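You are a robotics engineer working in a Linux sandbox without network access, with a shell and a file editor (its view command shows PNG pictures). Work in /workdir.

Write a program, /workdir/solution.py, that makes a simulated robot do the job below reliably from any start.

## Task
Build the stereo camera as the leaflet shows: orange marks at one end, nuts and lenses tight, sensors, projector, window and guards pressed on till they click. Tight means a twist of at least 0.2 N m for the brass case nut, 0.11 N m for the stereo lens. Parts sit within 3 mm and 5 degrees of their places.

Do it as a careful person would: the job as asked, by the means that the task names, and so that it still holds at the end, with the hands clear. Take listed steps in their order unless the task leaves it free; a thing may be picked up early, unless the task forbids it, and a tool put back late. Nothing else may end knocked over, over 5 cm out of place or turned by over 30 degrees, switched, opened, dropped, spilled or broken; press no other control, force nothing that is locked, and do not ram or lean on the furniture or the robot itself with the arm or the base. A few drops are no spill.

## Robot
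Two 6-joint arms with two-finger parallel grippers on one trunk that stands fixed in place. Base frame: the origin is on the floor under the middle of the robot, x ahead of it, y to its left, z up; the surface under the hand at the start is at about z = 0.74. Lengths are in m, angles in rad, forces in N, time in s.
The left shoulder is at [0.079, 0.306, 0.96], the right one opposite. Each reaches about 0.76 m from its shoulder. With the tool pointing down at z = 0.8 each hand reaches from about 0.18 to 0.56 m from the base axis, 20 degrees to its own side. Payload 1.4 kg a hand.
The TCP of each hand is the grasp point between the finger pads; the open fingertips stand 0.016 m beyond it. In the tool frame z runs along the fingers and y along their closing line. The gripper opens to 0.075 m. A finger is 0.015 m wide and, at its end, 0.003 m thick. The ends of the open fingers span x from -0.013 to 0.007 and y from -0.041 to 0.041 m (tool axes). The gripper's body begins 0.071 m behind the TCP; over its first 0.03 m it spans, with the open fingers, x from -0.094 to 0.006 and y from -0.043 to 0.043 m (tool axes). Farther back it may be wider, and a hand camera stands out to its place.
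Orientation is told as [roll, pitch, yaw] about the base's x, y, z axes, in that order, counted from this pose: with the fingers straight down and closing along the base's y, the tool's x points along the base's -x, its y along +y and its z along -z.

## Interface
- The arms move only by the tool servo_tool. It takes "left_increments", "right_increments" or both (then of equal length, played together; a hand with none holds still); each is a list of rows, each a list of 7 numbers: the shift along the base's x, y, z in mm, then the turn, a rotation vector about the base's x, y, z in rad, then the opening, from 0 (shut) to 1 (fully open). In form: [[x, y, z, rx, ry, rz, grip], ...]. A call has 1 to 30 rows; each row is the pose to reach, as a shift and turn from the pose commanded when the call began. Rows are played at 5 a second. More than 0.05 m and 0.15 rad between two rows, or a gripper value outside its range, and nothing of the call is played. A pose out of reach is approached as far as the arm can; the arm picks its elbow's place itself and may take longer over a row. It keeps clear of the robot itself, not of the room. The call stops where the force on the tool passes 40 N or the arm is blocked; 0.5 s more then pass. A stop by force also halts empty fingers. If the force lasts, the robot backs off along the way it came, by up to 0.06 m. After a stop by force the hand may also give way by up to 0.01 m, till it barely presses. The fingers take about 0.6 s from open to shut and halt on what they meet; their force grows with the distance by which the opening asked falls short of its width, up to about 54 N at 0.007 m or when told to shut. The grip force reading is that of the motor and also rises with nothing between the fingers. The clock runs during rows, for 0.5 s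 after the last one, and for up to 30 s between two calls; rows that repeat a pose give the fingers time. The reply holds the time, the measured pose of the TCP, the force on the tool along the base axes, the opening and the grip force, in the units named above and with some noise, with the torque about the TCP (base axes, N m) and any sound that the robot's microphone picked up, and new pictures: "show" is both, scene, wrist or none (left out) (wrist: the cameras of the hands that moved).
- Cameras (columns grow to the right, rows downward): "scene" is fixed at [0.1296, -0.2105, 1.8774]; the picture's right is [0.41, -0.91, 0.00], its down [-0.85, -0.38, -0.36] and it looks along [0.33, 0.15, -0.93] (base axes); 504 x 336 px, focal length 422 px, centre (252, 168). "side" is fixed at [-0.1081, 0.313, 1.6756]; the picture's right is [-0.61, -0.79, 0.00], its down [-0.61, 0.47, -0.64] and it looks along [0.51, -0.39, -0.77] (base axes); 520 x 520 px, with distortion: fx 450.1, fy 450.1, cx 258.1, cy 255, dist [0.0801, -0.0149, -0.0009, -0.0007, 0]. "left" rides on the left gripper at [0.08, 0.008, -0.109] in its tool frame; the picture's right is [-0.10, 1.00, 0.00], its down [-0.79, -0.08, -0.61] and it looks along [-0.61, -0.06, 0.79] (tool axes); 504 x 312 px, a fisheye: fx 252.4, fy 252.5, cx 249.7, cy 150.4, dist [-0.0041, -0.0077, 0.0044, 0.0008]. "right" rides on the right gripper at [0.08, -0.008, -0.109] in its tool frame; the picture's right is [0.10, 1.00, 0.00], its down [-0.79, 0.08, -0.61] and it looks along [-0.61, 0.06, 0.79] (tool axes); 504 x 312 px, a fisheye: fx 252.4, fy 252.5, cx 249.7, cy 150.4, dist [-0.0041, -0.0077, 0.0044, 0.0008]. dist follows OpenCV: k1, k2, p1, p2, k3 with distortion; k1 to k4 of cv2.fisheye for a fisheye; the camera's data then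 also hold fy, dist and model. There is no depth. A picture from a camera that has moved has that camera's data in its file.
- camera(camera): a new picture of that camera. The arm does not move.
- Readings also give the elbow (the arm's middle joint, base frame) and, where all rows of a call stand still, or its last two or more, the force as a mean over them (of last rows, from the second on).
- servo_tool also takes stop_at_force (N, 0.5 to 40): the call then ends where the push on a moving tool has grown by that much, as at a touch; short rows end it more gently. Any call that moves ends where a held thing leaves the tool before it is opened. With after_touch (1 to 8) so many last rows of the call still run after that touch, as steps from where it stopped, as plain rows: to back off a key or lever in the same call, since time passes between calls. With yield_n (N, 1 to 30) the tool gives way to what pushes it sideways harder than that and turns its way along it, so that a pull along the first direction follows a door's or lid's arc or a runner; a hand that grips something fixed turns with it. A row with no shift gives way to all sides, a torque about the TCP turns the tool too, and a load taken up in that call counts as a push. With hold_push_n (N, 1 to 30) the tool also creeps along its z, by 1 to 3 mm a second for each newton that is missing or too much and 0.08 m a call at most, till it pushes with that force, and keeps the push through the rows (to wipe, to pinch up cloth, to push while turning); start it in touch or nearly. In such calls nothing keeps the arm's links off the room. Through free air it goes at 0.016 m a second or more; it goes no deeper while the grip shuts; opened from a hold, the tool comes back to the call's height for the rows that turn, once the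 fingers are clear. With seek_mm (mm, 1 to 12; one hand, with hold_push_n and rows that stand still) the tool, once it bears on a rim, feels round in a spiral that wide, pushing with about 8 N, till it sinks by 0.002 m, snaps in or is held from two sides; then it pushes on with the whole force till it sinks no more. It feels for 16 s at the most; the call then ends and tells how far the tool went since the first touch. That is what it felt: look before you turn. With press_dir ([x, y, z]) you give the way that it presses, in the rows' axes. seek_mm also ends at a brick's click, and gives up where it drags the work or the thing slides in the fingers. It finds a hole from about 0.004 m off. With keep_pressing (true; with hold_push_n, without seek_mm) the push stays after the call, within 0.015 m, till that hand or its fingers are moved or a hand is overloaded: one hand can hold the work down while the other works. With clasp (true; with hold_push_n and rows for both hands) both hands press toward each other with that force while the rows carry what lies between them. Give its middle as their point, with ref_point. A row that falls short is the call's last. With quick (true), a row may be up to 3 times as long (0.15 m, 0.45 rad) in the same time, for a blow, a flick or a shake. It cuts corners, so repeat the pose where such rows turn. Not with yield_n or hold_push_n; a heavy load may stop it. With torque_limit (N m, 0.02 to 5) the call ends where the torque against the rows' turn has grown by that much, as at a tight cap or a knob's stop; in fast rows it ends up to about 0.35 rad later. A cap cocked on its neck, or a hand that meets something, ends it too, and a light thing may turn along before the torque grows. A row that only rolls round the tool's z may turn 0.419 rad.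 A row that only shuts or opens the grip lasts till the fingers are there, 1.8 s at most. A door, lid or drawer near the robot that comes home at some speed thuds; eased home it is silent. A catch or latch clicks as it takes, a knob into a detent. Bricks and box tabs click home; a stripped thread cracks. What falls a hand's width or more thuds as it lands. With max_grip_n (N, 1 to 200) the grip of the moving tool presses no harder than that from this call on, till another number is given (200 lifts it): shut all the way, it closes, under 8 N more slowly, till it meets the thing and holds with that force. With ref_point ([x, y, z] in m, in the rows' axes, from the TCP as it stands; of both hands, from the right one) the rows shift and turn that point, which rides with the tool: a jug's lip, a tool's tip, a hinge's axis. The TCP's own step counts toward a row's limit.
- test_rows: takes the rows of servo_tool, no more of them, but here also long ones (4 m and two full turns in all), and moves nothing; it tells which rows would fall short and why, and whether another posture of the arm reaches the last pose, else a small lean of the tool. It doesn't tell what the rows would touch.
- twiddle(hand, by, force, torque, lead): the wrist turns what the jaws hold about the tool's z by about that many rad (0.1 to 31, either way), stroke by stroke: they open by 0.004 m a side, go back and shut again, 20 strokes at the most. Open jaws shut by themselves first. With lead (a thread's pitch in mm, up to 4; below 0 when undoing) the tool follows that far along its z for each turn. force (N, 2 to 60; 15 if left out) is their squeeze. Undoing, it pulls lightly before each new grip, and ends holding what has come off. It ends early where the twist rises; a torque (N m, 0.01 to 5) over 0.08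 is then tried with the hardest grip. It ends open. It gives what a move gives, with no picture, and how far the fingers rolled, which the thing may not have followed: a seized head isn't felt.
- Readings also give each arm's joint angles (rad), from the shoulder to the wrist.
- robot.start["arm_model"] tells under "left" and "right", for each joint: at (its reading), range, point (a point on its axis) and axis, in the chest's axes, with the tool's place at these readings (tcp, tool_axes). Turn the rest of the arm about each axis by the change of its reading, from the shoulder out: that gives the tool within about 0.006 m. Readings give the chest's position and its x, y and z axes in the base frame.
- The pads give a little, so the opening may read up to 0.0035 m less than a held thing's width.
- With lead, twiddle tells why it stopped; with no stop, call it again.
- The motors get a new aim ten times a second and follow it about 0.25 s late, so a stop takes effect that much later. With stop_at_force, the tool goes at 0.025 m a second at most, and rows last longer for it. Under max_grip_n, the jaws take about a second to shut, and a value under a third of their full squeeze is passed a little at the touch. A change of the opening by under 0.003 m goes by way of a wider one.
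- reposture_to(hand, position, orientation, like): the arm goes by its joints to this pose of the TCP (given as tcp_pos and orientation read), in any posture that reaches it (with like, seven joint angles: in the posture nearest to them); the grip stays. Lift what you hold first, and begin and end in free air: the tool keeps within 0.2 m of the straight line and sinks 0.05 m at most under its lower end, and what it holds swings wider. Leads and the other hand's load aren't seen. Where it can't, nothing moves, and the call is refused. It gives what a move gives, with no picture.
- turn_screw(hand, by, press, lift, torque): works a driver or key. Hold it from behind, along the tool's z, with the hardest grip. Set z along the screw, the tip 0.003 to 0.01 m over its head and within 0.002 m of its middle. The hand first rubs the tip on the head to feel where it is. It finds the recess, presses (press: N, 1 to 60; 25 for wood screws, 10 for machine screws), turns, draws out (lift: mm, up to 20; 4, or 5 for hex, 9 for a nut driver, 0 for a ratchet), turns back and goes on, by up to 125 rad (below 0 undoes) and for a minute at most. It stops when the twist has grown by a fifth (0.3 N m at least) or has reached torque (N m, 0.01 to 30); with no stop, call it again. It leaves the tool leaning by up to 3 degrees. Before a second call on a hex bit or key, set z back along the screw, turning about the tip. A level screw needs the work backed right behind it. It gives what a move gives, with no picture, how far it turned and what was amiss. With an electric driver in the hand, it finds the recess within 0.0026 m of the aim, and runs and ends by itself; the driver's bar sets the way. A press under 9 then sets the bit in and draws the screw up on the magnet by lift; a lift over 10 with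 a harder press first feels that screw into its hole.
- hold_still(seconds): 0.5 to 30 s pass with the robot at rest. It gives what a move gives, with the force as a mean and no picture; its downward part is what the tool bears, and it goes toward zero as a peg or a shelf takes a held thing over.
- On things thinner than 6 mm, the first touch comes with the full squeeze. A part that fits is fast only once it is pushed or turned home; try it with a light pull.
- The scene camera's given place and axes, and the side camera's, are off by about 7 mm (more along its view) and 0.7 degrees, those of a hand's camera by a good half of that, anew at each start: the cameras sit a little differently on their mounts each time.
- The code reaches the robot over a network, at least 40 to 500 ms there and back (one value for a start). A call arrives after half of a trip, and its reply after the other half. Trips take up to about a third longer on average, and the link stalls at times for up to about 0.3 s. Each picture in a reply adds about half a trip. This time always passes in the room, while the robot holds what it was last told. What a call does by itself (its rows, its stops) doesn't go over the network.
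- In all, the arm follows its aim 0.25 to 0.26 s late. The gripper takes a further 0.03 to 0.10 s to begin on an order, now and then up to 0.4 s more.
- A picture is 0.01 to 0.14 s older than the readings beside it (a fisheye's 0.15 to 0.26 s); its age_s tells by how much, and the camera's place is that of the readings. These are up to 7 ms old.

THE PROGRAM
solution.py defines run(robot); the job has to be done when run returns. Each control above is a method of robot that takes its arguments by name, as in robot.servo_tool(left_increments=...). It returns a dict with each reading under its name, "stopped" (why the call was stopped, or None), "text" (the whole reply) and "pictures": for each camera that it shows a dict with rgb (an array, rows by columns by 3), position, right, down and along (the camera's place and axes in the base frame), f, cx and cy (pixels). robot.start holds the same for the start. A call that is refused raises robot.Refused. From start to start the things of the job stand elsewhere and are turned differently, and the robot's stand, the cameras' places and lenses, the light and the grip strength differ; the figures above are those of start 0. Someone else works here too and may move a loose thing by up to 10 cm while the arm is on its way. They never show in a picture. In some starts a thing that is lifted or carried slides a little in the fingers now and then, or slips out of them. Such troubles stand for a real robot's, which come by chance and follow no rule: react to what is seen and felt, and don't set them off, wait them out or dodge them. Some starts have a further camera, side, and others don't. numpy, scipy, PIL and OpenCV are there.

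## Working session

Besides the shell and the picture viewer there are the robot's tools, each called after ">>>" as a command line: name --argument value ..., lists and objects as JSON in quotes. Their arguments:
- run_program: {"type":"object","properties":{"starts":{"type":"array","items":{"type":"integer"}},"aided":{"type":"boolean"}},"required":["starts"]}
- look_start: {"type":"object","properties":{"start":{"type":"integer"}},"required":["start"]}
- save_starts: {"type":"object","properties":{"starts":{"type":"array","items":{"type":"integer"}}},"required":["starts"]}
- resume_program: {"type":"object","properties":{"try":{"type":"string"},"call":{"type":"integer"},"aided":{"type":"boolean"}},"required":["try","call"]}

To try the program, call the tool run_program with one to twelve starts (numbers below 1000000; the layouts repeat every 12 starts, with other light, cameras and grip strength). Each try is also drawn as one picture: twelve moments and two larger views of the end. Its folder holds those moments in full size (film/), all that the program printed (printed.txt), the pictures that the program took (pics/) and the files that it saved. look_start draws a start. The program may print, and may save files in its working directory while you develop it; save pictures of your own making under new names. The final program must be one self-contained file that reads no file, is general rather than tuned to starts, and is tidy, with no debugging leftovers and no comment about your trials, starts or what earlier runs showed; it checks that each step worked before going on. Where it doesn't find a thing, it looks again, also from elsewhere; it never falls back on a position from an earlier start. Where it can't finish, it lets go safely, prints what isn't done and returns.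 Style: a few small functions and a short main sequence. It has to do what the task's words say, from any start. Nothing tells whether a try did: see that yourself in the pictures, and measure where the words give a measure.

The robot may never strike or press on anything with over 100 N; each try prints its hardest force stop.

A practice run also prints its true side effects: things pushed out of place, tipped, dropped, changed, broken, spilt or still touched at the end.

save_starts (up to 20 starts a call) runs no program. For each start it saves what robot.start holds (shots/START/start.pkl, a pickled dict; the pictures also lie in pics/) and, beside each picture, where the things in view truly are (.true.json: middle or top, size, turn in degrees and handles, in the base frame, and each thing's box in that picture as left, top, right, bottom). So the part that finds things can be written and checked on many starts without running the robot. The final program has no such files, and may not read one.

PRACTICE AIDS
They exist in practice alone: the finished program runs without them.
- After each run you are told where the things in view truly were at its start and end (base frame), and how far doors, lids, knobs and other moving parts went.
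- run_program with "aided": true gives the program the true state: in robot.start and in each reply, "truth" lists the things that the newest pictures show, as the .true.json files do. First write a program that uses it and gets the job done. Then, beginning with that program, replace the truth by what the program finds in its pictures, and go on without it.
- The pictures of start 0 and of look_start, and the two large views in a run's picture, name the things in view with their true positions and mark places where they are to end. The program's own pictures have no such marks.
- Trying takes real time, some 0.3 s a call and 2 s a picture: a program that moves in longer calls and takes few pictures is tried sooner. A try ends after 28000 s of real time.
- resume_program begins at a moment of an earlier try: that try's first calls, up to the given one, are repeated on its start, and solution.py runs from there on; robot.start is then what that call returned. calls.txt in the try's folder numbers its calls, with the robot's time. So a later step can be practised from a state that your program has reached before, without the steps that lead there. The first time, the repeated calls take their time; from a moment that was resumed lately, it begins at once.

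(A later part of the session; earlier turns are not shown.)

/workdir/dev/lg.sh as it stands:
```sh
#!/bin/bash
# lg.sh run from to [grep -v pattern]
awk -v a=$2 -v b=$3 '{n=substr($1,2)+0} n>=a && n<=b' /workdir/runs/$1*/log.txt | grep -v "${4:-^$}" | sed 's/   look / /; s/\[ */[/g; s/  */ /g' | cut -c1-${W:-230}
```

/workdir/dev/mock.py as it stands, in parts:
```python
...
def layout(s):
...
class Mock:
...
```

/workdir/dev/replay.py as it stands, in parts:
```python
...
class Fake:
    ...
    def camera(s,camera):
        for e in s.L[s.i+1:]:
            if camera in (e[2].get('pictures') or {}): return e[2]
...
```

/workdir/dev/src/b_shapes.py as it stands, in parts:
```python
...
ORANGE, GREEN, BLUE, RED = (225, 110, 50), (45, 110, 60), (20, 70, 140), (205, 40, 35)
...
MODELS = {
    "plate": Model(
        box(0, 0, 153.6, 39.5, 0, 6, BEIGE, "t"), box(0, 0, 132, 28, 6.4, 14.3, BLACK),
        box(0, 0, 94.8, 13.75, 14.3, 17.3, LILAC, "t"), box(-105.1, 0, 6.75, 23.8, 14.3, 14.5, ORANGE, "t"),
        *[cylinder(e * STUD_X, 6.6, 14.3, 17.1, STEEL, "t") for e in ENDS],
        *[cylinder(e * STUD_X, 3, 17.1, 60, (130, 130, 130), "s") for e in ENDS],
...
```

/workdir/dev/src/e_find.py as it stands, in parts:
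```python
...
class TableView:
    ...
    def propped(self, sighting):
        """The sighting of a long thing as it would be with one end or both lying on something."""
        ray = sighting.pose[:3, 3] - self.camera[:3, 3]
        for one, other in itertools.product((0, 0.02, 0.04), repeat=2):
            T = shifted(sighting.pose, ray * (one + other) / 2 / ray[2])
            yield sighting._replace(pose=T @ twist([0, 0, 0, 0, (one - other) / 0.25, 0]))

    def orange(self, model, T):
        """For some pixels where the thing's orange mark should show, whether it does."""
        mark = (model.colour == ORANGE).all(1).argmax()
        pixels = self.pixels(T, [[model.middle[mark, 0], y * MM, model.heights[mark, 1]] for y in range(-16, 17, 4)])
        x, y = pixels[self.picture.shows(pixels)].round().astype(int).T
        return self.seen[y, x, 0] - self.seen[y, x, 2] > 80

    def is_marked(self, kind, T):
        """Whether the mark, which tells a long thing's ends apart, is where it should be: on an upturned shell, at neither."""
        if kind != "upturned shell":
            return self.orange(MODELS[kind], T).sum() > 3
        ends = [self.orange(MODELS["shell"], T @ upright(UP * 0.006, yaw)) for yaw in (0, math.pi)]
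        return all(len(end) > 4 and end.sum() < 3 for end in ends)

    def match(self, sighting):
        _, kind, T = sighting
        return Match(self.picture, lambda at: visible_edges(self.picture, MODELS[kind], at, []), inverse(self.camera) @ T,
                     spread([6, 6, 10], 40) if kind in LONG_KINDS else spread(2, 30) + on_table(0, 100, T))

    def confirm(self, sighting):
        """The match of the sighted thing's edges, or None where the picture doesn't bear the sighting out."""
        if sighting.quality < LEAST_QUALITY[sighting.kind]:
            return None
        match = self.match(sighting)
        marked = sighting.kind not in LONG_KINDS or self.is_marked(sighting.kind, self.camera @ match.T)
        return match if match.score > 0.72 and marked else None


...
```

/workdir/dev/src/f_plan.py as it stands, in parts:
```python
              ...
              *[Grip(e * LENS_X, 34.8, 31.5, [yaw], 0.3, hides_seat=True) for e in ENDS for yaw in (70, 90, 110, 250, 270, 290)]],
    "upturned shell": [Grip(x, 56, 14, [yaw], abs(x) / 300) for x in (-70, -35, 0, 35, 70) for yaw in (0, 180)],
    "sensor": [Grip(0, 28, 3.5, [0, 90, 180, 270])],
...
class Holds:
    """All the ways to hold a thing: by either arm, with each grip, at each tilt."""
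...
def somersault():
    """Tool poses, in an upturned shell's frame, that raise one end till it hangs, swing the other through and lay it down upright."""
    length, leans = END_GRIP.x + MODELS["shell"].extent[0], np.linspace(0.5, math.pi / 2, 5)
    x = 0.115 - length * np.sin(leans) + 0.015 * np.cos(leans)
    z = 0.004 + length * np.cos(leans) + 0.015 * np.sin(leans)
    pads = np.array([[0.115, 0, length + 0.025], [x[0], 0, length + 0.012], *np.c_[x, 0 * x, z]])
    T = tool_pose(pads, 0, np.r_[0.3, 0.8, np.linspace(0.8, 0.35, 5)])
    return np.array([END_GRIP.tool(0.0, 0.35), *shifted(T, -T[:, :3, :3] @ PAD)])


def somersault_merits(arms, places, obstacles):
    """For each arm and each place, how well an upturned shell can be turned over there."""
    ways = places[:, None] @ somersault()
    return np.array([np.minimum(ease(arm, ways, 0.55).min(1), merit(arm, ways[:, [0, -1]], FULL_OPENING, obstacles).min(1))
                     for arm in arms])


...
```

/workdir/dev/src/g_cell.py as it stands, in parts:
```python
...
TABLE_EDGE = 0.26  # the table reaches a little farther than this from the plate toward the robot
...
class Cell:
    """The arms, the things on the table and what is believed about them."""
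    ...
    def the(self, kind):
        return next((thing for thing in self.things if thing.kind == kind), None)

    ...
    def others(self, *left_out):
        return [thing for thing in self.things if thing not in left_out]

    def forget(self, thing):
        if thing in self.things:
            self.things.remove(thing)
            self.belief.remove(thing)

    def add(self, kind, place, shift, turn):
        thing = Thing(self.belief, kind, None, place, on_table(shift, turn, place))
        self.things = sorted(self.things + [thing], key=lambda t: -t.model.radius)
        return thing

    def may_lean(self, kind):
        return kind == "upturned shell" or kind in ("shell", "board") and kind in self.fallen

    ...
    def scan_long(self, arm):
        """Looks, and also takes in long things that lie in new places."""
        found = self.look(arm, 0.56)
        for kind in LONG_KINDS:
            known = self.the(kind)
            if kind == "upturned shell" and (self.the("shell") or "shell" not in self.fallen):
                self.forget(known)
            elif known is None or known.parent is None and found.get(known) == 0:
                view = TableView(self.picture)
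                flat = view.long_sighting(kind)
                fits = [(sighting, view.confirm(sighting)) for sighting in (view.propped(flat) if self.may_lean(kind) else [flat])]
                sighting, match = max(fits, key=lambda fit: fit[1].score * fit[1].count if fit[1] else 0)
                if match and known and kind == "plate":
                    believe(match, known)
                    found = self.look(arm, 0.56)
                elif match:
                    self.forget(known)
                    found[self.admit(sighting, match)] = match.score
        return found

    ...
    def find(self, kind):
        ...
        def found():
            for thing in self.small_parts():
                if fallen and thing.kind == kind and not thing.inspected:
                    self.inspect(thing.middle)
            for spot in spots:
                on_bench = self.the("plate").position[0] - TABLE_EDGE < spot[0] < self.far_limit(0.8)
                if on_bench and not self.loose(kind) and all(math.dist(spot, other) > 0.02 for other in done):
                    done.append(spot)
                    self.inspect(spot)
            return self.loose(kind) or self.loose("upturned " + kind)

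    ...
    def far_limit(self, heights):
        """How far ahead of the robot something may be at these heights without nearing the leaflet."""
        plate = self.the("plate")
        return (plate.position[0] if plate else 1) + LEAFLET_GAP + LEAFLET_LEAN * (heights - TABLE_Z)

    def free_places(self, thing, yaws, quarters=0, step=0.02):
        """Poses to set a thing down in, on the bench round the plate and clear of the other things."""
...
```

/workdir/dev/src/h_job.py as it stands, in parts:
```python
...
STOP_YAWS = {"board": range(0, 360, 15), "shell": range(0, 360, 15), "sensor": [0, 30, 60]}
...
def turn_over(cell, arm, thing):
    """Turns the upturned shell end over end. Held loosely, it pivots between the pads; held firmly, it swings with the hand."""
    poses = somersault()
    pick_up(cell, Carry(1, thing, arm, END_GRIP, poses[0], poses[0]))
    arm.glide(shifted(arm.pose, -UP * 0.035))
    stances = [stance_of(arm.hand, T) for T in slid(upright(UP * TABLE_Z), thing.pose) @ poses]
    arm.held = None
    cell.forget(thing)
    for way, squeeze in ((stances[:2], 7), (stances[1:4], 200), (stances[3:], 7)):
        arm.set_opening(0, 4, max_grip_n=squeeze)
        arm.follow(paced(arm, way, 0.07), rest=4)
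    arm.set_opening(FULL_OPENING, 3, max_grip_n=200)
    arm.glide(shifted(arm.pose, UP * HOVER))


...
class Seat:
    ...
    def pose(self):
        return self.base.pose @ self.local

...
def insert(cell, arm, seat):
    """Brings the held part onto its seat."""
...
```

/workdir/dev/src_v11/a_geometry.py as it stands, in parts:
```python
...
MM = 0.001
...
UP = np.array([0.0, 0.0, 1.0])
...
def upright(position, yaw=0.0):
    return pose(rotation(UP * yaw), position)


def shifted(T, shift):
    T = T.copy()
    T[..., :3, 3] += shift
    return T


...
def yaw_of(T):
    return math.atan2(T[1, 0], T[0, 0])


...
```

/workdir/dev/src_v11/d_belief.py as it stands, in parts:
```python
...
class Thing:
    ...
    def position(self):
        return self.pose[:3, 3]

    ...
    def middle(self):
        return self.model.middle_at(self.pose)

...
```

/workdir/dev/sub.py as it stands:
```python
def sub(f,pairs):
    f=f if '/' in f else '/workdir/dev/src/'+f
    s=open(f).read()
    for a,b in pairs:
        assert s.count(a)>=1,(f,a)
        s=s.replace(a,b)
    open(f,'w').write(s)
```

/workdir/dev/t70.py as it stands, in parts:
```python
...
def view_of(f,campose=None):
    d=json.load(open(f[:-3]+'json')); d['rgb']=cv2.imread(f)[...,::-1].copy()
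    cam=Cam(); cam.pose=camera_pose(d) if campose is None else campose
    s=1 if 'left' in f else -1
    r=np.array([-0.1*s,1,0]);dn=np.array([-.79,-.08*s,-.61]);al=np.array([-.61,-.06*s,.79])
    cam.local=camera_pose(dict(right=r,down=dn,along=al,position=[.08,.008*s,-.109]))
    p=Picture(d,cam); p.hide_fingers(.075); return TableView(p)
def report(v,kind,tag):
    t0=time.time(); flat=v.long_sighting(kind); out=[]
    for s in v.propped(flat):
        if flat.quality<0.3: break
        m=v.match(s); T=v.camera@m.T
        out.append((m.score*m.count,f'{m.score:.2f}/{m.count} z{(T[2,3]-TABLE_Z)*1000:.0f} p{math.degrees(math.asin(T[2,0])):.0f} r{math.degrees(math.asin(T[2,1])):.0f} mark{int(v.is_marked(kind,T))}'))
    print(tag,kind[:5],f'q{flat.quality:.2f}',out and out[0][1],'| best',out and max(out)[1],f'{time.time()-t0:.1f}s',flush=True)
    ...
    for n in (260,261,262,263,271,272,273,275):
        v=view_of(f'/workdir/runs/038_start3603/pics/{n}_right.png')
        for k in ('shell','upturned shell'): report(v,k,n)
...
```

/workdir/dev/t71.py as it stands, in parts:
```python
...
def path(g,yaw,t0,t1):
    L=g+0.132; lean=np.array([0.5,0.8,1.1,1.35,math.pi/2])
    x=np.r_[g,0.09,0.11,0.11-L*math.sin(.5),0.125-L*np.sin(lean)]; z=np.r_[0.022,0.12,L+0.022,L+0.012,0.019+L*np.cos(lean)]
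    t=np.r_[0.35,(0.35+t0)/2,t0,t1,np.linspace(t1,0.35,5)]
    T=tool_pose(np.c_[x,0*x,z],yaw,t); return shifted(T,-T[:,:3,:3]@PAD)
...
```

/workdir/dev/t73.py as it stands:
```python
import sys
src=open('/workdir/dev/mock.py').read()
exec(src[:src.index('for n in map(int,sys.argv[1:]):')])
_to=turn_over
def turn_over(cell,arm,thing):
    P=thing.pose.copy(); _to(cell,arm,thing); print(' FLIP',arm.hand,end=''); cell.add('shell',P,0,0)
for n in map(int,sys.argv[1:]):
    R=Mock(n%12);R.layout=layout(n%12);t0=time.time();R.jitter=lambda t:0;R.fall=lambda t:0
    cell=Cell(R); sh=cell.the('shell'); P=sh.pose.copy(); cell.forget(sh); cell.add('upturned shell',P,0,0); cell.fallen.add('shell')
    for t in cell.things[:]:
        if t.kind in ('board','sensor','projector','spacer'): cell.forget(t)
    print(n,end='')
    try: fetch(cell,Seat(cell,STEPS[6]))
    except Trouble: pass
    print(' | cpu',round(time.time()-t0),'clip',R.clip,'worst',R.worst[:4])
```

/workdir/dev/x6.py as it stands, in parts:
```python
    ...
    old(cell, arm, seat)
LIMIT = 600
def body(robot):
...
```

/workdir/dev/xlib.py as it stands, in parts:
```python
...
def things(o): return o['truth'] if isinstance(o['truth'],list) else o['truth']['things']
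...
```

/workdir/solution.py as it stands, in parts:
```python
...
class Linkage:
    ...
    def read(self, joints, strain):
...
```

View /tmp/a.png

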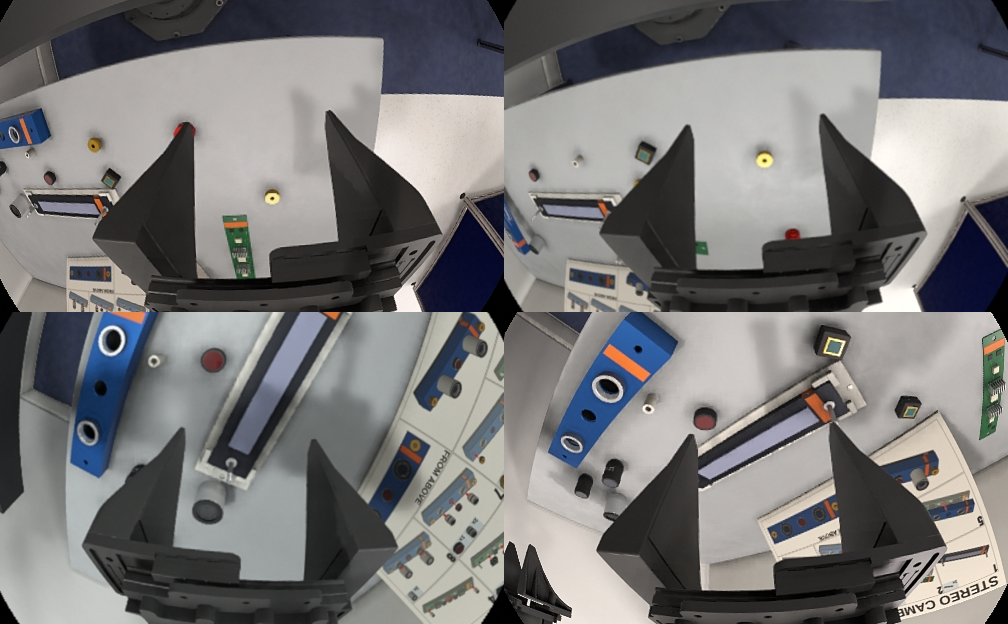

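```bash
cd /workdir; grep -n "TABLE_EDGE" dev/src/*.py; python - <<'E'
import sys; sys.path.insert(0,'dev')
from sub import sub
sub('e_find.py',[
('''        """The sighting of a long thing as it would be with one end or both lying on something."""
        ray = sighting.pose[:3, 3] - self.camera[:3, 3]
        for one, other in itertools.product((0, 0.02, 0.04), repeat=2):
            T = shifted(sighting.pose, ray * (one + other) / 2 / ray[2])
''','''        """The sighting of a long thing as it would be with one end or both lying on something, and either way round."""
        ray, heights = sighting.pose[:3, 3] - self.camera[:3, 3], (0, 0.02, 0.04)
        for one, other, yaw in itertools.product(heights, heights, (0, math.pi)):
            T = shifted(sighting.pose, ray * (one + other) / 2 / ray[2]) @ upright([0, 0, 0], yaw)
'''),
('''    def orange(self, model, T):
        """For some pixels where the thing's orange mark should show, whether it does."""
        mark = (model.colour == ORANGE).all(1).argmax()
        pixels = self.pixels(T, [[model.middle[mark, 0], y * MM, model.heights[mark, 1]] for y in range(-16, 17, 4)])
        x, y''','''    def orange(self, T, points):
        """For those of a thing's points that are in the picture, whether they show orange."""
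        pixels = self.pixels(T, points)
        x, y'''),
('''should be: on an upturned shell, at neither."""
        if kind != "upturned shell":
            return self.orange(MODELS[kind], T).sum() > 3
        ends = [self.orange(MODELS["shell"], T @ upright(UP * 0.006, yaw)) for yaw in (0, math.pi)]
        return all(len(end) > 4 and end.sum() < 3 for end in ends)
''','''should be: on an upturned shell, nowhere."""
        model = MODELS[kind]
        if kind == "upturned shell":
            along = self.orange(T, [[x * MM, 0, model.height] for x in range(-120, 121, 3)])
            return len(along) > 76 and along.sum() < 2
        mark = (model.colour == ORANGE).all(1).argmax()
        return self.orange(T, [[model.middle[mark, 0], y * MM, model.heights[mark, 1]] for y in range(-16, 17, 4)]).sum() > 3
'''),
('''        return match if match.score > 0.72 and marked else None''','''        return match if match.score > (0.85 if sighting.kind == "upturned shell" else 0.72) and marked else None'''),
])
sub('g_cell.py',[
('''    def may_lean(self, kind):''','''    def on_bench(self, spot):
        return self.the("plate").position[0] - TABLE_EDGE < spot[0] < self.far_limit(0.8)

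    def may_lean(self, kind):'''),
('''                elif match:
                    self.forget(known)''','''                elif match and (not self.may_lean(kind) or self.on_bench(sighting.pose[:3, 3])):
                    self.forget(known)'''),
('''                on_bench = self.the("plate").position[0] - TABLE_EDGE < spot[0] < self.far_limit(0.8)
                if on_bench and not''','''                if self.on_bench(spot) and not'''),
])
sub('f_plan.py',[
('[[0.115, 0, length + 0.025], [x[0], 0, length + 0.012],','[[0.115, 0, length + 0.03], [x[0], 0, length + 0.02],'),
('np.r_[0.3, 0.8, np.linspace(0.8, 0.35, 5)]','np.r_[0.15, 0.85, np.linspace(0.85, 0.35, 5)]')])
sub('h_job.py',[('((stances[:2], 7), (stances[1:4], 200), (stances[3:], 7))','((stances[:2], 5.5), (stances[1:4], 200), (stances[3:], 7))')])
E
cd dev; (OMP_NUM_THREADS=1 timeout 100 python t73.py 2 4 8 | cut -c1-250 | tail -20) & (OMP_NUM_THREADS=2 timeout 100 python - <<'E'
from t70 import *
for n in (260,261,262,263,271,272,273,275):
    v=view_of(f'/workdir/runs/038_start3603/pics/{n}_right.png')
    report(v,'upturned shell',n)
E
) & wait; grep -n "def far_limit" -A6 src/*.py
```

```text
dev/src/g_cell.py:15:TABLE_EDGE = 0.26  # the table reaches a little farther than this from the plate toward the robot
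dev/src/g_cell.py:210:                on_bench = self.the("plate").position[0] - TABLE_EDGE < spot[0] < self.far_limit(0.8)
260 uptur q0.52 0.27/42 z-17 p2 r1 mark0 | best 0.55/69 z44 p0 r2 mark0 1.2s
261 uptur q0.66 0.73/127 z10 p3 r8 mark0 | best 0.73/127 z10 p3 r8 mark0 2.7s
2 upt:r0.9>(0.28,-0.22,90) upt:r1.0 FLIP right she:r0.8 | cpu 4 clip (np.float64(0.0), 'shell', ['pick_up', 'pick_up', 'fetch']) worst (np.float64(0.0272), 'upturned shell', ['follow', 'park', 'visit'], 'guard')
4 TROUBLE the shell lies upside down and can't be turned over | cpu 1 clip (0,) worst (9,)
8 upt:r1.0>(0.33,0.14,-105) upt:l1.0 FLIP left she:r0.9 | cpu 2 clip (np.float64(0.0), 'shell', ['pick_up', 'pick_up', 'fetch']) worst (np.float64(0.016399999999999998), 'upturned shell', ['nudge', 'pick_up', 'pick_up'], 'guard')
262 uptur q0.74 0.92/239 z-1 p1 r-1 mark1 | best 0.93/242 z-1 p2 r-1 mark1 3.7s
263 uptur q0.76 0.92/231 z-2 p-2 r-1 mark1 | best 0.93/233 z-2 p-2 r-0 mark1 2.7s
271 uptur q0.72 0.75/104 z18 p2 r1 mark1 | best 0.75/104 z18 p2 r1 mark1 1.7s
272 uptur q0.75 0.96/244 z-2 p-1 r1 mark1 | best 0.97/246 z-1 p1 r-2 mark1 3.3s
273 uptur q0.67 0.67/151 z-5 p1 r4 mark0 | best 0.68/158 z-4 p-0 r-4 mark0 3.4s
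275 uptur q0.57 0.65/122 z-2 p1 r-0 mark0 | best 0.86/139 z35 p2 r-7 mark0 1.6s
src/g_cell.py:245:    def far_limit(self, heights):
src/g_cell.py-246-        """How far ahead of the robot something may be at these heights without nearing the leaflet."""
src/g_cell.py-247-        plate = self.the("plate")
src/g_cell.py-248-        return (plate.position[0] if plate else 1) + LEAFLET_GAP + LEAFLET_LEAN * (heights - TABLE_Z)
src/g_cell.py-249-
src/g_cell.py-250-    def free_places(self, thing, yaws, quarters=0, step=0.02):
src/g_cell.py-251-        """Poses to set a thing down in, on the bench round the plate and clear of the other things."""
```

```bash
cd /workdir; python - <<'E'
import sys; sys.path.insert(0,'dev')
from sub import sub
sub('g_cell.py',[('''(not self.may_lean(kind) or self.on_bench(sighting.pose[:3, 3]))''','''(kind != "upturned shell" or self.on_bench(sighting.pose[:3, 3]))''')])
E
cd dev; cat t73.py; nproc; for i in 0 1 2 3 4 5 6 7 8 9 10 11; do (OMP_NUM_THREADS=1 timeout 100 python t73.py $i | cut -c1-110 > /tmp/n_$i.txt) & done; wait; cat /tmp/n_{0,1,2,3,4,5,6,7,8,9,10,11}.txt
cp src/f_plan.py /tmp/f_plan_new.py; sed -i 's/np.r_\[0.15, 0.85, np.linspace(0.85, 0.35, 5)\]/np.r_[0.3, 0.8, np.linspace(0.8, 0.35, 5)]/' src/f_plan.py; echo OLD;  for i in 0 1 2 3 4 5 6 7 8 9 10 11; do (OMP_NUM_THREADS=1 timeout 100 python t73.py $i | cut -c1-110 > /tmp/n_$i.txt) & done; wait; cat /tmp/n_{0,1,2,3,4,5,6,7,8,9,10,11}.txt; cp /tmp/f_plan_new.py src/f_plan.py
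```

```text
import sys
src=open('/workdir/dev/mock.py').read()
exec(src[:src.index('for n in map(int,sys.argv[1:]):')])
_to=turn_over
def turn_over(cell,arm,thing):
    P=thing.pose.copy(); _to(cell,arm,thing); print(' FLIP',arm.hand,end=''); cell.add('shell',P,0,0)
for n in map(int,sys.argv[1:]):
    R=Mock(n%12);R.layout=layout(n%12);t0=time.time();R.jitter=lambda t:0;R.fall=lambda t:0
    cell=Cell(R); sh=cell.the('shell'); P=sh.pose.copy(); cell.forget(sh); cell.add('upturned shell',P,0,0); cell.fallen.add('shell')
    for t in cell.things[:]:
        if t.kind in ('board','sensor','projector','spacer'): cell.forget(t)
    print(n,end='')
    try: fetch(cell,Seat(cell,STEPS[6]))
    except Trouble: pass
    print(' | cpu',round(time.time()-t0),'clip',R.clip,'worst',R.worst[:4])
2
0 TROUBLE the shell lies upside down and can't be turned over | cpu 7 clip (0,) worst (9,)
1 upt:r1.0>(0.34,0.18,-90) upt:l1.0 FLIP left she:l0.9 | cpu 10 clip (np.float64(0.0), 'shell', ['pick_up', 'p
2 upt:r0.9>(0.28,-0.22,90) upt:r1.0 FLIP right she:r0.8 | cpu 12 clip (np.float64(0.0), 'shell', ['pick_up', '
3 TROUBLE the shell lies upside down and can't be turned over | cpu 7 clip (0,) worst (9,)
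4 TROUBLE the shell lies upside down and can't be turned over | cpu 7 clip (0,) worst (9,)
5 TROUBLE the shell lies upside down and can't be turned over | cpu 6 clip (0,) worst (9,)
6 <1190 src0.5 v0.49> upt:r0.5>(0.54,-0.32,-60) upt:r0.8>(0.38,0.26,75) upt:l1.0 FLIP left she:l0.8 | cpu 14 c
7 TROUBLE the shell lies upside down and can't be turned over | cpu 7 clip (0,) worst (9,)
8 upt:r1.0>(0.33,0.14,-105) upt:l1.0 FLIP left she:r0.9 | cpu 11 clip (np.float64(0.0), 'shell', ['pick_up', '
9 TROUBLE the shell lies upside down and can't be turned over | cpu 7 clip (0,) worst (9,)
10 TROUBLE the shell lies upside down and can't be turned over | cpu 7 clip (0,) worst (9,)
11 TROUBLE the shell lies upside down and can't be turned over | cpu 7 clip (0,) worst (9,)
OLD
0 TROUBLE the shell lies upside down and can't be turned over | cpu 6 clip (0,) worst (9,)
1 upt:r1.0>(0.38,0.12,-105) upt:l1.0 FLIP left she:l0.9 | cpu 11 clip (np.float64(0.0), 'shell', ['pick_up', '
2 upt:r0.9>(0.28,-0.22,90) upt:r1.0 FLIP right she:r0.8 | cpu 14 clip (np.float64(0.0), 'shell', ['pick_up', '
3 TROUBLE the shell lies upside down and can't be turned over | cpu 6 clip (0,) worst (9,)
4 upt:r1.0>(0.42,-0.29,45) upt:r1.0 FLIP right <1060 src1.0 v0.86> she:r1.0>(0.40,0.13,60) she:l0.9 | cpu 16 c
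5 TROUBLE the shell lies upside down and can't be turned over | cpu 6 clip (0,) worst (9,)
6 upt:r0.5>(0.34,0.06,-90) upt:l1.0 FLIP left she:r0.8 | cpu 12 clip (np.float64(0.0), 'shell', ['pick_up', 'p
7 TROUBLE the shell lies upside down and can't be turned over | cpu 6 clip (0,) worst (9,)
8 upt:r1.0>(0.33,0.04,-105) upt:l1.0 FLIP left she:r0.9 | cpu 12 clip (np.float64(0.0), 'shell', ['pick_up', '
9 TROUBLE the shell lies upside down and can't be turned over | cpu 7 clip (0,) worst (9,)
10 TROUBLE the shell lies upside down and can't be turned over | cpu 7 clip (0,) worst (9,)
11 TROUBLE the shell lies upside down and can't be turned over | cpu 6 clip (0,) worst (9,)
```

```bash
cd /workdir/dev; sed -i 's/np.r_\[0.15, 0.85, np.linspace(0.85, 0.35, 5)\]/np.r_[0.2, 0.8, np.linspace(0.8, 0.35, 5)]/' src/f_plan.py; for i in 4 6; do (OMP_NUM_THREADS=1 timeout 100 python t73.py $i | cut -c1-130 > /tmp/n_$i.txt) & done; wait; cat /tmp/n_{4,6}.txt; cd ..; sed -i 's/^LIMIT = 600/LIMIT = 520/' dev/x6.py; dev/mk.sh dev/x6.py; python -c "import ast;ast.parse(open('solution.py').read())"
```

```text
4 TROUBLE the shell lies upside down and can't be turned over | cpu 1 clip (0,) worst (9,)
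6 upt:r0.5>(0.34,0.12,-90) upt:l1.0 FLIP left she:r0.8 | cpu 2 clip (np.float64(0.0), 'shell', ['pick_up', 'pick_up', 'fetch']) wo
```

>>> run_program --starts '[3600,3603,3608,3604,3606]' --aided true

```text
start 3600: the program ran to its end; ended at 532 s after 83 calls; force stops 0; side effects: none; picture: runs/041_start3600/film.png
truly, at the start (base frame, m): main circuit board middle [0.634, 0.242, 0.749], turned -1.0 degrees; white spacer middle [0.34, -0.154, 0.75], turned 134.0 degrees; white spacer middle [0.417, 0.153, 0.75], turned -113.0 degrees; camera shell middle [0.618, -0.437, 0.759], turned 75.0 degrees; image sensor middle [0.411, 0.037, 0.748], turned 41.0 degrees; image sensor middle [0.554, 0.083, 0.748], turned -38.0 degrees; pattern projector middle [0.341, 0.195, 0.75], turned 105.0 degrees; projector window middle [0.402, -0.128, 0.748], turned 25.0 degrees; brass case nut middle [0.341, 0.033, 0.747], turned 69.0 degrees; stereo lens middle [0.367, -0.316, 0.76], turned -112.0 degrees; lens guard middle [0.475, -0.303, 0.764], turned 128.0 degrees; brass case nut middle [0.463, 0.311, 0.747], turned -45.0 degrees; stereo lens middle [0.341, -0.409, 0.76], turned -41.0 degrees; lens guard middle [0.461, -0.445, 0.764], turned 92.0 degrees; camera back plate middle [0.475, -0.12, 0.773], turned -90.0 degrees
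truly, at the end (base frame, m): main circuit board middle [0.634, 0.242, 0.749], turned -1.0 degrees; white spacer middle [0.34, -0.154, 0.75], turned 134.0 degrees; white spacer middle [0.417, 0.153, 0.75], turned -113.0 degrees; camera shell middle [0.559, -0.457, 0.759], turned 71.0 degrees; image sensor middle [0.411, 0.037, 0.748], turned 41.0 degrees; image sensor middle [0.554, 0.083, 0.748], turned -38.0 degrees; pattern projector middle [0.341, 0.195, 0.75], turned 105.0 degrees; projector window middle [0.402, -0.128, 0.748], turned 25.0 degrees; brass case nut middle [0.341, 0.033, 0.747], turned 69.0 degrees; stereo lens middle [0.367, -0.316, 0.76], turned -112.0 degrees; lens guard middle [0.475, -0.303, 0.764], turned 128.0 degrees; brass case nut middle [0.463, 0.311, 0.747], turned -45.0 degrees; stereo lens middle [0.341, -0.409, 0.76], turned -41.0 degrees; lens guard middle [0.427, -0.433, 0.764], turned 99.0 degrees; camera back plate middle [0.475, -0.12, 0.773], turned -90.0 degrees; leaflet middle [0.736, -0.056, 0.873], turned -78.0 degrees
found@127s all she:r > [DROP#38 w34 [(180, [0.74, 0.778])] ] <#38 test> <#57 the shell lies upside down and can't be turned over> | 532s wall 524

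start 3603: the program ran to its end; ended at 481 s after 119 calls; force stops 0; side effects: none; picture: runs/041_start3603/film.png
truly, at the start (base frame, m): main circuit board middle [0.574, 0.387, 0.749], turned 156.0 degrees; white spacer middle [0.532, 0.075, 0.75], turned 84.0 degrees; white spacer middle [0.416, -0.107, 0.75], turned 35.0 degrees; camera shell middle [0.647, -0.18, 0.759], turned 92.0 degrees; image sensor middle [0.393, 0.136, 0.748], turned 74.0 degrees; image sensor middle [0.306, 0.177, 0.748], turned 127.0 degrees; pattern projector middle [0.358, 0.288, 0.75], turned 127.0 degrees; projector window middle [0.29, -0.189, 0.748], turned -59.0 degrees; brass case nut middle [0.265, 0.233, 0.747], turned 116.0 degrees; stereo lens middle [0.413, -0.208, 0.76], turned -176.0 degrees; lens guard middle [0.473, -0.314, 0.764], turned -140.0 degrees; brass case nut middle [0.407, 0.343, 0.747], turned -173.0 degrees; stereo lens middle [0.401, -0.509, 0.76], turned -95.0 degrees; lens guard middle [0.31, -0.409, 0.764], turned 45.0 degrees; camera back plate middle [0.475, -0.02, 0.773], turned -90.0 degrees
truly, at the end (base frame, m): main circuit board middle [0.574, 0.387, 0.749], turned 156.0 degrees; white spacer middle [0.532, 0.075, 0.75], turned 84.0 degrees; white spacer middle [0.416, -0.107, 0.75], turned 35.0 degrees; camera shell middle [0.347, -0.077, 0.759], turned -91.0 degrees; image sensor middle [0.393, 0.136, 0.748], turned 74.0 degrees; image sensor middle [0.306, 0.177, 0.748], turned 127.0 degrees; pattern projector middle [0.358, 0.288, 0.75], turned 127.0 degrees; projector window middle [0.29, -0.189, 0.748], turned -59.0 degrees; brass case nut middle [0.265, 0.233, 0.747], turned 116.0 degrees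; stereo lens middle [0.412, -0.208, 0.76], turned -175.0 degrees; lens guard middle [0.473, -0.314, 0.764], turned -140.0 degrees; brass case nut middle [0.407, 0.343, 0.747], turned -173.0 degrees; stereo lens middle [0.401, -0.509, 0.76], turned -95.0 degrees; lens guard middle [0.31, -0.409, 0.764], turned 45.0 degrees; camera back plate middle [0.475, -0.02, 0.773], turned -90.0 degrees; leaflet middle [0.801, -0.091, 0.873], turned -89.0 degrees
found@102s all she:r > #29!stopped in row 7 (right hand):/None <#29 the shell slipped out of the fingers> upt:r > FLIP#55 r upt:r [(115, [0.763, 1.019])] w56 F6.7 [(79, [0.74, 1.006])] w56 F53.1 [(4, [0.74, 0.794])] w56 F6.7 -> [(0, [0.74, 0.778])] she:l [DROP#96 w56 [(11, [0.74, 0.823])] ] <#96 test> she:l IN HAND [(7, [0.78, 0.853])] > | 480s wall 419

start 3608: the program ran to its end; ended at 339 s after 70 calls; force stops 0; side effects: none; picture: runs/041_start3608/film.png
truly, at the start (base frame, m): main circuit board middle [0.575, 0.051, 0.749], turned 83.0 degrees; white spacer middle [0.638, -0.064, 0.75], turned 101.0 degrees; white spacer middle [0.356, -0.027, 0.75], turned 99.0 degrees; camera shell middle [0.53, -0.454, 0.759], turned 180.0 degrees; image sensor middle [0.466, 0.099, 0.748], turned 138.0 degrees; image sensor middle [0.353, 0.122, 0.748], turned 55.0 degrees; pattern projector middle [0.554, 0.348, 0.75], turned -131.0 degrees; projector window middle [0.382, -0.194, 0.748], turned -17.0 degrees; brass case nut middle [0.413, 0.093, 0.747], turned 78.0 degrees; stereo lens middle [0.357, -0.372, 0.76], turned -158.0 degrees; lens guard middle [0.618, -0.382, 0.764], turned 6.0 degrees; brass case nut middle [0.376, 0.306, 0.747], turned -87.0 degrees; stereo lens middle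 [0.327, -0.498, 0.76], turned 43.0 degrees; lens guard middle [0.48, -0.529, 0.764], turned -124.0 degrees; camera back plate middle [0.475, -0.12, 0.773], turned -90.0 degrees
truly, at the end (base frame, m): main circuit board middle [0.575, 0.051, 0.749], turned 83.0 degrees; white spacer middle [0.638, -0.064, 0.75], turned 101.0 degrees; white spacer middle [0.356, -0.027, 0.75], turned 99.0 degrees; camera shell middle [0.47, -0.4, 0.759], turned 136.0 degrees; image sensor middle [0.466, 0.099, 0.748], turned 138.0 degrees; image sensor middle [0.353, 0.122, 0.748], turned 55.0 degrees; pattern projector middle [0.554, 0.348, 0.75], turned -131.0 degrees; projector window middle [0.382, -0.194, 0.748], turned -17.0 degrees; brass case nut middle [0.413, 0.093, 0.747], turned 78.0 degrees; stereo lens middle [0.357, -0.372, 0.76], turned -158.0 degrees; lens guard middle [0.619, -0.382, 0.764], turned 6.0 degrees; brass case nut middle [0.376, 0.306, 0.747], turned -87.0 degrees; stereo lens middle [0.327, -0.498, 0.76], turned 43.0 degrees; lens guard middle [0.48, -0.529, 0.764], turned -124.0 degrees; camera back plate middle [0.475, -0.12, 0.773], turned -90.0 degrees; leaflet middle [0.774, -0.086, 0.873], turned -87.0 degrees
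found@122s all she:r [DROP#38 w56 [(12, [0.74, 0.828])] ] <#38 test> she:r IN HAND [(11, [0.776, 0.864])] > | 339s wall 323

start 3604: the program ran to its end; ended at 583 s after 103 calls; force stops 0; side effects: none; picture: runs/041_start3604/film.png
truly, at the start (base frame, m): main circuit board middle [0.695, 0.331, 0.749], turned 85.0 degrees; white spacer middle [0.368, 0.073, 0.75], turned -157.0 degrees; white spacer middle [0.536, 0.309, 0.75], turned 9.0 degrees; camera shell middle [0.462, -0.411, 0.759], turned -7.0 degrees; image sensor middle [0.447, 0.316, 0.748], turned 16.0 degrees; image sensor middle [0.485, 0.369, 0.748], turned -175.0 degrees; pattern projector middle [0.416, 0.45, 0.75], turned 175.0 degrees; projector window middle [0.379, -0.065, 0.748], turned 27.0 degrees; brass case nut middle [0.384, 0.279, 0.747], turned -17.0 degrees; stereo lens middle [0.351, -0.184, 0.76], turned 136.0 degrees; lens guard middle [0.547, -0.16, 0.764], turned -29.0 degrees; brass case nut middle [0.333, 0.297, 0.747], turned -94.0 degrees; stereo lens middle [0.328, -0.249, 0.76], turned -134.0 degrees; lens guard middle [0.454, -0.161, 0.764], turned 148.0 degrees; camera back plate middle [0.525, 0.03, 0.773], turned -90.0 degrees
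truly, at the end (base frame, m): main circuit board middle [0.695, 0.331, 0.749], turned 85.0 degrees; white spacer middle [0.368, 0.073, 0.75], turned -157.0 degrees; white spacer middle [0.536, 0.309, 0.75], turned 9.0 degrees; camera shell middle [0.474, -0.001, 0.77], turned -172.0 degrees; image sensor middle [0.447, 0.316, 0.748], turned 16.0 degrees; image sensor middle [0.485, 0.369, 0.748], turned -175.0 degrees; pattern projector middle [0.416, 0.45, 0.75], turned 175.0 degrees; projector window middle [0.38, -0.068, 0.748], turned -26.0 degrees; brass case nut middle [0.384, 0.279, 0.747], turned -17.0 degrees; stereo lens middle [0.351, -0.184, 0.76], turned 136.0 degrees; lens guard middle [0.547, -0.16, 0.764], turned -29.0 degrees; brass case nut middle [0.333, 0.297, 0.747], turned -94.0 degrees; stereo lens middle [0.328, -0.249, 0.76], turned -134.0 degrees; lens guard middle [0.454, -0.161, 0.764], turned 148.0 degrees; camera back plate middle [0.525, 0.03, 0.773], turned -90.0 degrees; leaflet middle [0.781, -0.071, 0.873], turned -102.0 degrees
found@100s all she:r > [DROP#31 w34 [(0, [0.74, 0.778])] ] <#31 test> she:r > [DROP#51 w34 [(0, [0.74, 0.778])] ] <#51 test> she:r [DROP#80 w56 [(172, [0.732, 0.807])] ] <#80 test> <#103 the shell lies upside down and can't be turned over> | 582s wall 533

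start 3606: the program ran to its end; ended at 372 s after 100 calls; force stops 0; side effects: none; picture: runs/041_start3606/film.png
truly, at the start (base frame, m): main circuit board middle [0.609, 0.273, 0.749], turned -91.0 degrees; white spacer middle [0.433, 0.07, 0.75], turned -177.0 degrees; white spacer middle [0.461, 0.233, 0.75], turned 150.0 degrees; camera shell middle [0.57, -0.307, 0.759], turned 89.0 degrees; image sensor middle [0.457, 0.184, 0.748], turned -108.0 degrees; image sensor middle [0.476, 0.388, 0.748], turned -155.0 degrees; pattern projector middle [0.51, 0.457, 0.75], turned 84.0 degrees; projector window middle [0.373, -0.139, 0.748], turned -110.0 degrees; brass case nut middle [0.468, 0.121, 0.747], turned 92.0 degrees; stereo lens middle [0.394, -0.383, 0.76], turned 174.0 degrees; lens guard middle [0.423, -0.288, 0.764], turned -117.0 degrees; brass case nut middle [0.326, 0.282, 0.747], turned -26.0 degrees; stereo lens middle [0.339, -0.366, 0.76], turned 137.0 degrees; lens guard middle [0.467, -0.39, 0.764], turned -82.0 degrees; camera back plate middle [0.525, -0.02, 0.773], turned -90.0 degrees
truly, at the end (base frame, m): main circuit board middle [0.609, 0.273, 0.749], turned -91.0 degrees; white spacer middle [0.433, 0.07, 0.75], turned -177.0 degrees; white spacer middle [0.461, 0.233, 0.75], turned 150.0 degrees; camera shell middle [0.438, 0.32, 0.759], turned -30.0 degrees; image sensor middle [0.457, 0.184, 0.748], turned -108.0 degrees; image sensor middle [0.476, 0.388, 0.748], turned -155.0 degrees; pattern projector middle [0.51, 0.457, 0.75], turned 84.0 degrees; projector window middle [0.372, -0.14, 0.748], turned -109.0 degrees; brass case nut middle [0.468, 0.121, 0.747], turned 92.0 degrees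; stereo lens middle [0.394, -0.383, 0.76], turned 174.0 degrees; lens guard middle [0.423, -0.288, 0.764], turned -117.0 degrees; brass case nut middle [0.326, 0.282, 0.747], turned -26.0 degrees; stereo lens middle [0.339, -0.366, 0.76], turned 137.0 degrees; lens guard middle [0.467, -0.39, 0.764], turned -82.0 degrees; camera back plate middle [0.525, -0.021, 0.773], turned -90.0 degrees; leaflet middle [0.765, 0.04, 0.873], turned -93.0 degrees
found@103s all she:r [DROP#37 w56 [(172, [0.733, 0.807])] ] <#37 test> upt:r > FLIP#60 l upt:l [(115, [0.766, 1.023])] w56 F6.7 [(82, [0.74, 1.007])] w56 F54.0 [(10, [0.74, 0.824])] w55 F5.5 -> [(0, [0.74, 0.778])] she:l IN HAND [(1, [0.777, 0.816])] > | 372s wall 353
```

```bash
cd /workdir; W=200 dev/lg.sh 041_start3600 38 83 "look" | head -30; echo; W=200 dev/lg.sh 041_start3604 80 103 "look" | head
```

```text
#38 158s !! None taken
#38 158s [DROP#38 w34 [(180, [0.74, 0.778])] ]
#38 158s <#38 test>
#46 229s forget guard B[325.7 -14.5 0.0 y85.3 t0.0]T[313 -48 0 y-171 t0] scan
#47 242s admit guard B[313.4 -48.5 0.0 y89.5 t0.0]T[313 -48 0 y-171 t0] [0.425, -0.428] q0.86 s0.88
#55 309s admit lens B[-194.9 72.5 0.1 y89.5 t0.0]T? [0.541, 0.081] q0.87 s0.92
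#55 309s forget sensor B[-203.2 78.7 0.1 y141.6 t0.0]T[-203 79 0 y52 t0] scan
#57 330s admit upturned shell B[339.0 83.1 1.1 y-18.5 t0.4]T? [0.556, -0.453] q0.79 s0.98
#57 330s forget upturned shell B[339.0 83.1 1.1 y-18.5 t0.4]T? right_shell
#57 330s <#57 the shell lies upside down and can't be turned over>
#67 390s admit sensor B[-203.0 78.6 0.1 y141.0 t0.0]T[-203 79 0 y52 t0] [0.547, 0.089] q0.88 s1.00
#67 390s forget lens B[-183.5 62.4 0.1 y64.6 t0.0]T? scan

#80 383s !! None taken
#80 383s [DROP#80 w56 [(172, [0.732, 0.807])] ]
#80 383s <#80 test>
#81 388s forget window B[94.7 -146.5 0.0 y92.5 t0.0]T[98 -145 0 y64 t0] scan
#103 582s admit upturned shell B[31.1 -48.6 11.8 y97.7 t7.9]T? [0.472, -0.007] q0.72 s0.86
#103 582s forget upturned shell B[31.1 -48.6 11.8 y97.7 t7.9]T? right_shell
#103 582s <#103 the shell lies upside down and can't be turned over>
```

```bash
cd /workdir/dev; cat > t75.py <<'E'
import sys
src=open('/workdir/dev/mock.py').read()
exec(src[:src.index('for n in map(int,sys.argv[1:]):')])
for n in map(int,sys.argv[1:]):
    R=Mock(n%12);R.layout=layout(n%12);R.jitter=lambda t:0;R.fall=lambda t:0
    cell=Cell(R); sh=cell.the('shell'); P=sh.pose.copy(); cell.forget(sh); thing=cell.add('upturned shell',P,0,0)
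    for t in cell.things[:]:
        if t.kind in ('board','sensor','projector','spacer'): cell.forget(t)
    holds, places = Holds(cell.arms, thing, cell.others(thing)), cell.free_places(thing, STOP_YAWS["shell"])
    m=somersault_merits(cell.arms, places, holds.obstacles).max(0)
    print(n, P[:2,3].round(2), round(math.degrees(yaw_of(P))), 'first',round(holds.first.max(),2),'places',len(places),'goals',(m>0.2).sum(),(m>0).sum(),round(m.max(),2))
E
(OMP_NUM_THREADS=1 python t75.py 0 3 4 5 7 9) & (OMP_NUM_THREADS=1 python t75.py 10 11 1 2 6 8) & wait; sed -n 25,60p src/f_plan.py; grep -n "def ease" -A14 src/*.py; grep -n "def merit" -A12 src/f_plan.py
```

```text
0 [ 0.62 -0.44] 75 first -1.83 places 670 goals 68 80 0.94
3 [ 0.65 -0.18] 92 first -1.82 places 798 goals 70 89 0.93
4 [ 0.46 -0.41] -7 first 1.0 places 1060 goals 0 2 0.04
5 [ 0.63 -0.22] 105 first -1.81 places 664 goals 22 27 0.91
7 [ 0.71 -0.32] -82 first -1.81 places 770 goals 0 0 -0.89
9 [ 0.6  -0.38] -104 first -1.83 places 812 goals 31 41 0.94
10 [ 0.58 -0.37] -97 first -1.82 places 1128 goals 69 89 0.95
11 [ 0.7 -0.3] 93 first -1.82 places 910 goals 1 2 0.35
1 [ 0.66 -0.27] 174 first 0.97 places 714 goals 31 45 0.91
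2 [ 0.52 -0.41] 63 first 0.94 places 1440 goals 227 265 0.97
6 [ 0.57 -0.31] 89 first 0.49 places 1190 goals 9 32 0.57
8 [ 0.53 -0.45] 180 first 1.0 places 696 goals 56 72 0.94


class FallenGrip(Grip):
    """A grip near a small thing's middle that keeps the fingertips off the table however the thing rests."""

    def __init__(self, kind):
        usual, model = GRIPS[kind][0], MODELS[kind]
        super().__init__(0, usual.width / MM, 0, np.degrees(usual.yaws))
        self.middle, self.room = UP * model.height / 2, np.r_[model.extent, model.height / 2] - 2.5 * MM

    def tool(self, yaw, tilt):
        tips = apply(tool_pose([0, 0, 0], 0, tilt), FINGER[4:7:2] - PAD)
        x, _, z = self.middle + np.clip(0, -self.room - tips.min(0), self.room - tips.max(0))
        T = tool_pose(np.stack([x * np.cos(yaw), x * np.sin(yaw), z + 0 * yaw], -1), yaw, tilt)
        return shifted(T, -T[..., :3, :3] @ PAD)


GRIPS = {
    "board": [*[Grip(e * SINK_X, 15.6, 5, [yaw]) for e in ENDS for yaw in (90, 270)],
              *[Grip(e * SINK_X, 28, 5, [yaw], hides_seat=True) for e in ENDS for yaw in (0, 180)]],
    "shell": [*[Grip(x, 56, 9, [yaw], 0.12 * bool(x)) for x in (-30, 0, 30) for yaw in (0, 180)],
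              *[Grip(e * LENS_X, 34.8, 31.5, [yaw], 0.3, hides_seat=True) for e in ENDS for yaw in (70, 90, 110, 250, 270, 290)]],
    "upturned shell": [Grip(x, 56, 14, [yaw], abs(x) / 300) for x in (-70, -35, 0, 35, 70) for yaw in (0, 180)],
    "sensor": [Grip(0, 28, 3.5, [0, 90, 180, 270])],
    "projector": [Grip(0, 28.6, 8, ANY_WAY, ahead=3)],
    "spacer": [Grip(0, 14, 6, ANY_WAY)],
    "nut": [Grip(0, 24, 3.5, ANY_WAY)],
    "window": [Grip(0, 28, 8, ANY_WAY)],
    "lens": [Grip(0, 29.6, 15, ANY_WAY)],
    "guard": [Grip(0, 42, 22, ANY_WAY)],
}
END_GRIP = Grip(70, 56, 14, [0])  # an upturned shell is turned over by this one
BODY_PROFILE = np.array([[10, -200], [10, -140], [10, -71], [-44, -71], [-70, -71], [-94, -71], [-94, -93], [-94, -115],
                         [-135, -145], [-135, -170], [-135, -195]]) * MM  # x and z in the tool frame
CAMERA_PROFILE = np.array([[40, -120], [68, -116], [90, -99], [107, -121]]) * MM
TRUNK = Model(box(0, 0, 164, 408, 25, 125, BLACK), box(0, 0, 135, 420, 90, 260, BLACK), box(0, 0, 110, 110, -700, 700, BLACK))
src/f_plan.py:99:def ease(arm, T, bend=0.5):
src/f_plan.py-100-    """How well the arm reaches poses: 1 or more at ease, below 0 not at all."""
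src/f_plan.py-101-    joints = arm.joints_for(T)
src/f_plan.py-102-    spare = (np.minimum(joints - JOINT_LOW, JOINT_HIGH - joints) - JOINT_MARGIN).min(-1)
src/f_plan.py-103-    return np.minimum(spare / 0.1, (joints[..., 2] - bend) / 0.5)
src/f_plan.py-104-
src/f_plan.py-105-
src/f_plan.py-106-def merit(arm, T, opening, things, hover=HOVER):
src/f_plan.py-107-    """How good poses are to pick or place at, and to come down to from above."""
src/f_plan.py-108-    value = np.full(T.shape[:-2], -9.0)
src/f_plan.py-109-    level = (np.abs(T[..., 2, 1]) < 0.15) & (T[..., 2, 2] < -0.55) & (T[..., 2, 0] < 0.7)
src/f_plan.py-110-    T = T[level]
src/f_plan.py-111-    worth = np.minimum(np.minimum(ease(arm, T), 2 * ease(arm, shifted(T, UP * hover), 0.4)), 1)
src/f_plan.py-112-    good = worth > 0
src/f_plan.py-113-    if good.any():
106:def merit(arm, T, opening, things, hover=HOVER):
107-    """How good poses are to pick or place at, and to come down to from above."""
108-    value = np.full(T.shape[:-2], -9.0)
109-    level = (np.abs(T[..., 2, 1]) < 0.15) & (T[..., 2, 2] < -0.55) & (T[..., 2, 0] < 0.7)
110-    T = T[level]
111-    worth = np.minimum(np.minimum(ease(arm, T), 2 * ease(arm, shifted(T, UP * hover), 0.4)), 1)
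112-    good = worth > 0
113-    if good.any():
114-        points = hand_points(opening)
115-        room = np.minimum(clearance(points, T[good], things), clearance(points, shifted(T[good], UP * hover), []))
116-        worth[good] = np.minimum(worth[good], np.minimum(room / (3 * MM), 0.8 + room / 0.075))
117-    for mishap in arm.mishaps:
118-        worth -= 0.25 * np.exp(-(((T - mishap)[:, :2, 3] / 0.04) ** 2).sum(1) - 2 * ((T - mishap)[:, :3, :3] ** 2).sum((1, 2)))
```

```bash
cd /workdir; cat dev/src/[a-y]_*.py > solution.py; cp solution.py dev/solution_v12.py; rm -rf dev/src_v12; cp -r dev/src dev/src_v12; md5sum solution.py; python -m pyflakes solution.py 2>&1 | head; python -c "import ast;ast.parse(open('solution.py').read())"; awk 'length>140' solution.py | wc -l; grep -n "print\|open(\|truth" solution.py; (OMP_NUM_THREADS=1 timeout 120 python dev/mock.py 0 | cut -c1-400) & (OMP_NUM_THREADS=1 timeout 120 python dev/mock.py 7 | cut -c1-400) & wait
```

```text
d6df5bcf516ce9937a578224f2e8030a  solution.py
python3.13: No module named pyflakes
0
211:        self.footprint = np.array(list(itertools.product(*(np.linspace(-e, e, int(e / 0.006) + 2) for e in self.extent), levels)))
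1549:        places = places[clearance(thing.model.footprint, places, self.others(thing)) > 0.015]
1667:    if min(clearance(thing.model.footprint, place, cell.others(thing)) - 5 * MM,
2048:        print(f"Stopped, as {trouble}. Not fitted: {', '.join(step.kind for step in steps)}.")
0 15 <238 src1.0 v0.86> boa:l1.0>(0.39,0.10,15) boa:r0.9 sen:r0.8 sen:r0.6 pro:r0.8{ [24. 29.] [116.  29.]} spa:l0.9 spa:r0.9 <670 src0.7 v0.69> she:r0.7>(0.55,-0.44,90) she:r0.8 nut:l0.8[r150] nut:l0.4[r165] len:r0.9[r165] len:r0.9[r165] win:r0.8 gua:r0.9 gua:r0.9
    clock 1027 calls 453 pics 229 cpu 25 clip (np.float64(0.0), 'guard', ['travel', 'park', 'run']) worst (np.float64(0.0022), 'sensor', ['set_opening', 'place_part', 'persist'], 'board', np.float64(0.05), np.int64(0), 3, array([ 0.47, -0.18,  0.78,  0.  ,  0.63]), array([ 0.47, -0.18,  0.78,  0.  ,  0.63]), np.float64(0.032))
7 15 <180 src0.1 v0.08> boa:l0.1 sen:l0.8 sen:l0.7 <486 src1.0 v0.28> pro:l0.3{ [-76.  36.] [16. 36.]} spa:l0.9 spa:r0.9 <770 src0.6 v0.39> she:r0.6>(0.47,-0.03,-90) she:l0.4 nut:l0.8[l140] nut:l0.8[r120] len:l0.9[l120] len:r0.9[r110] win:l0.8 gua:r0.8 gua:r0.9
    clock 989 calls 438 pics 222 cpu 27 clip (np.float64(0.0), 'guard', ['travel', 'park', 'run']) worst (np.float64(0.001), 'projector', ['set_opening', 'place_part', 'persist'], 'board', np.float64(0.05), np.int64(0), 3, array([0.57, 0.03, 0.78, 0.28, 0.63]), array([0.57, 0.03, 0.78, 0.28, 0.63]), np.float64(0.0311))
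```

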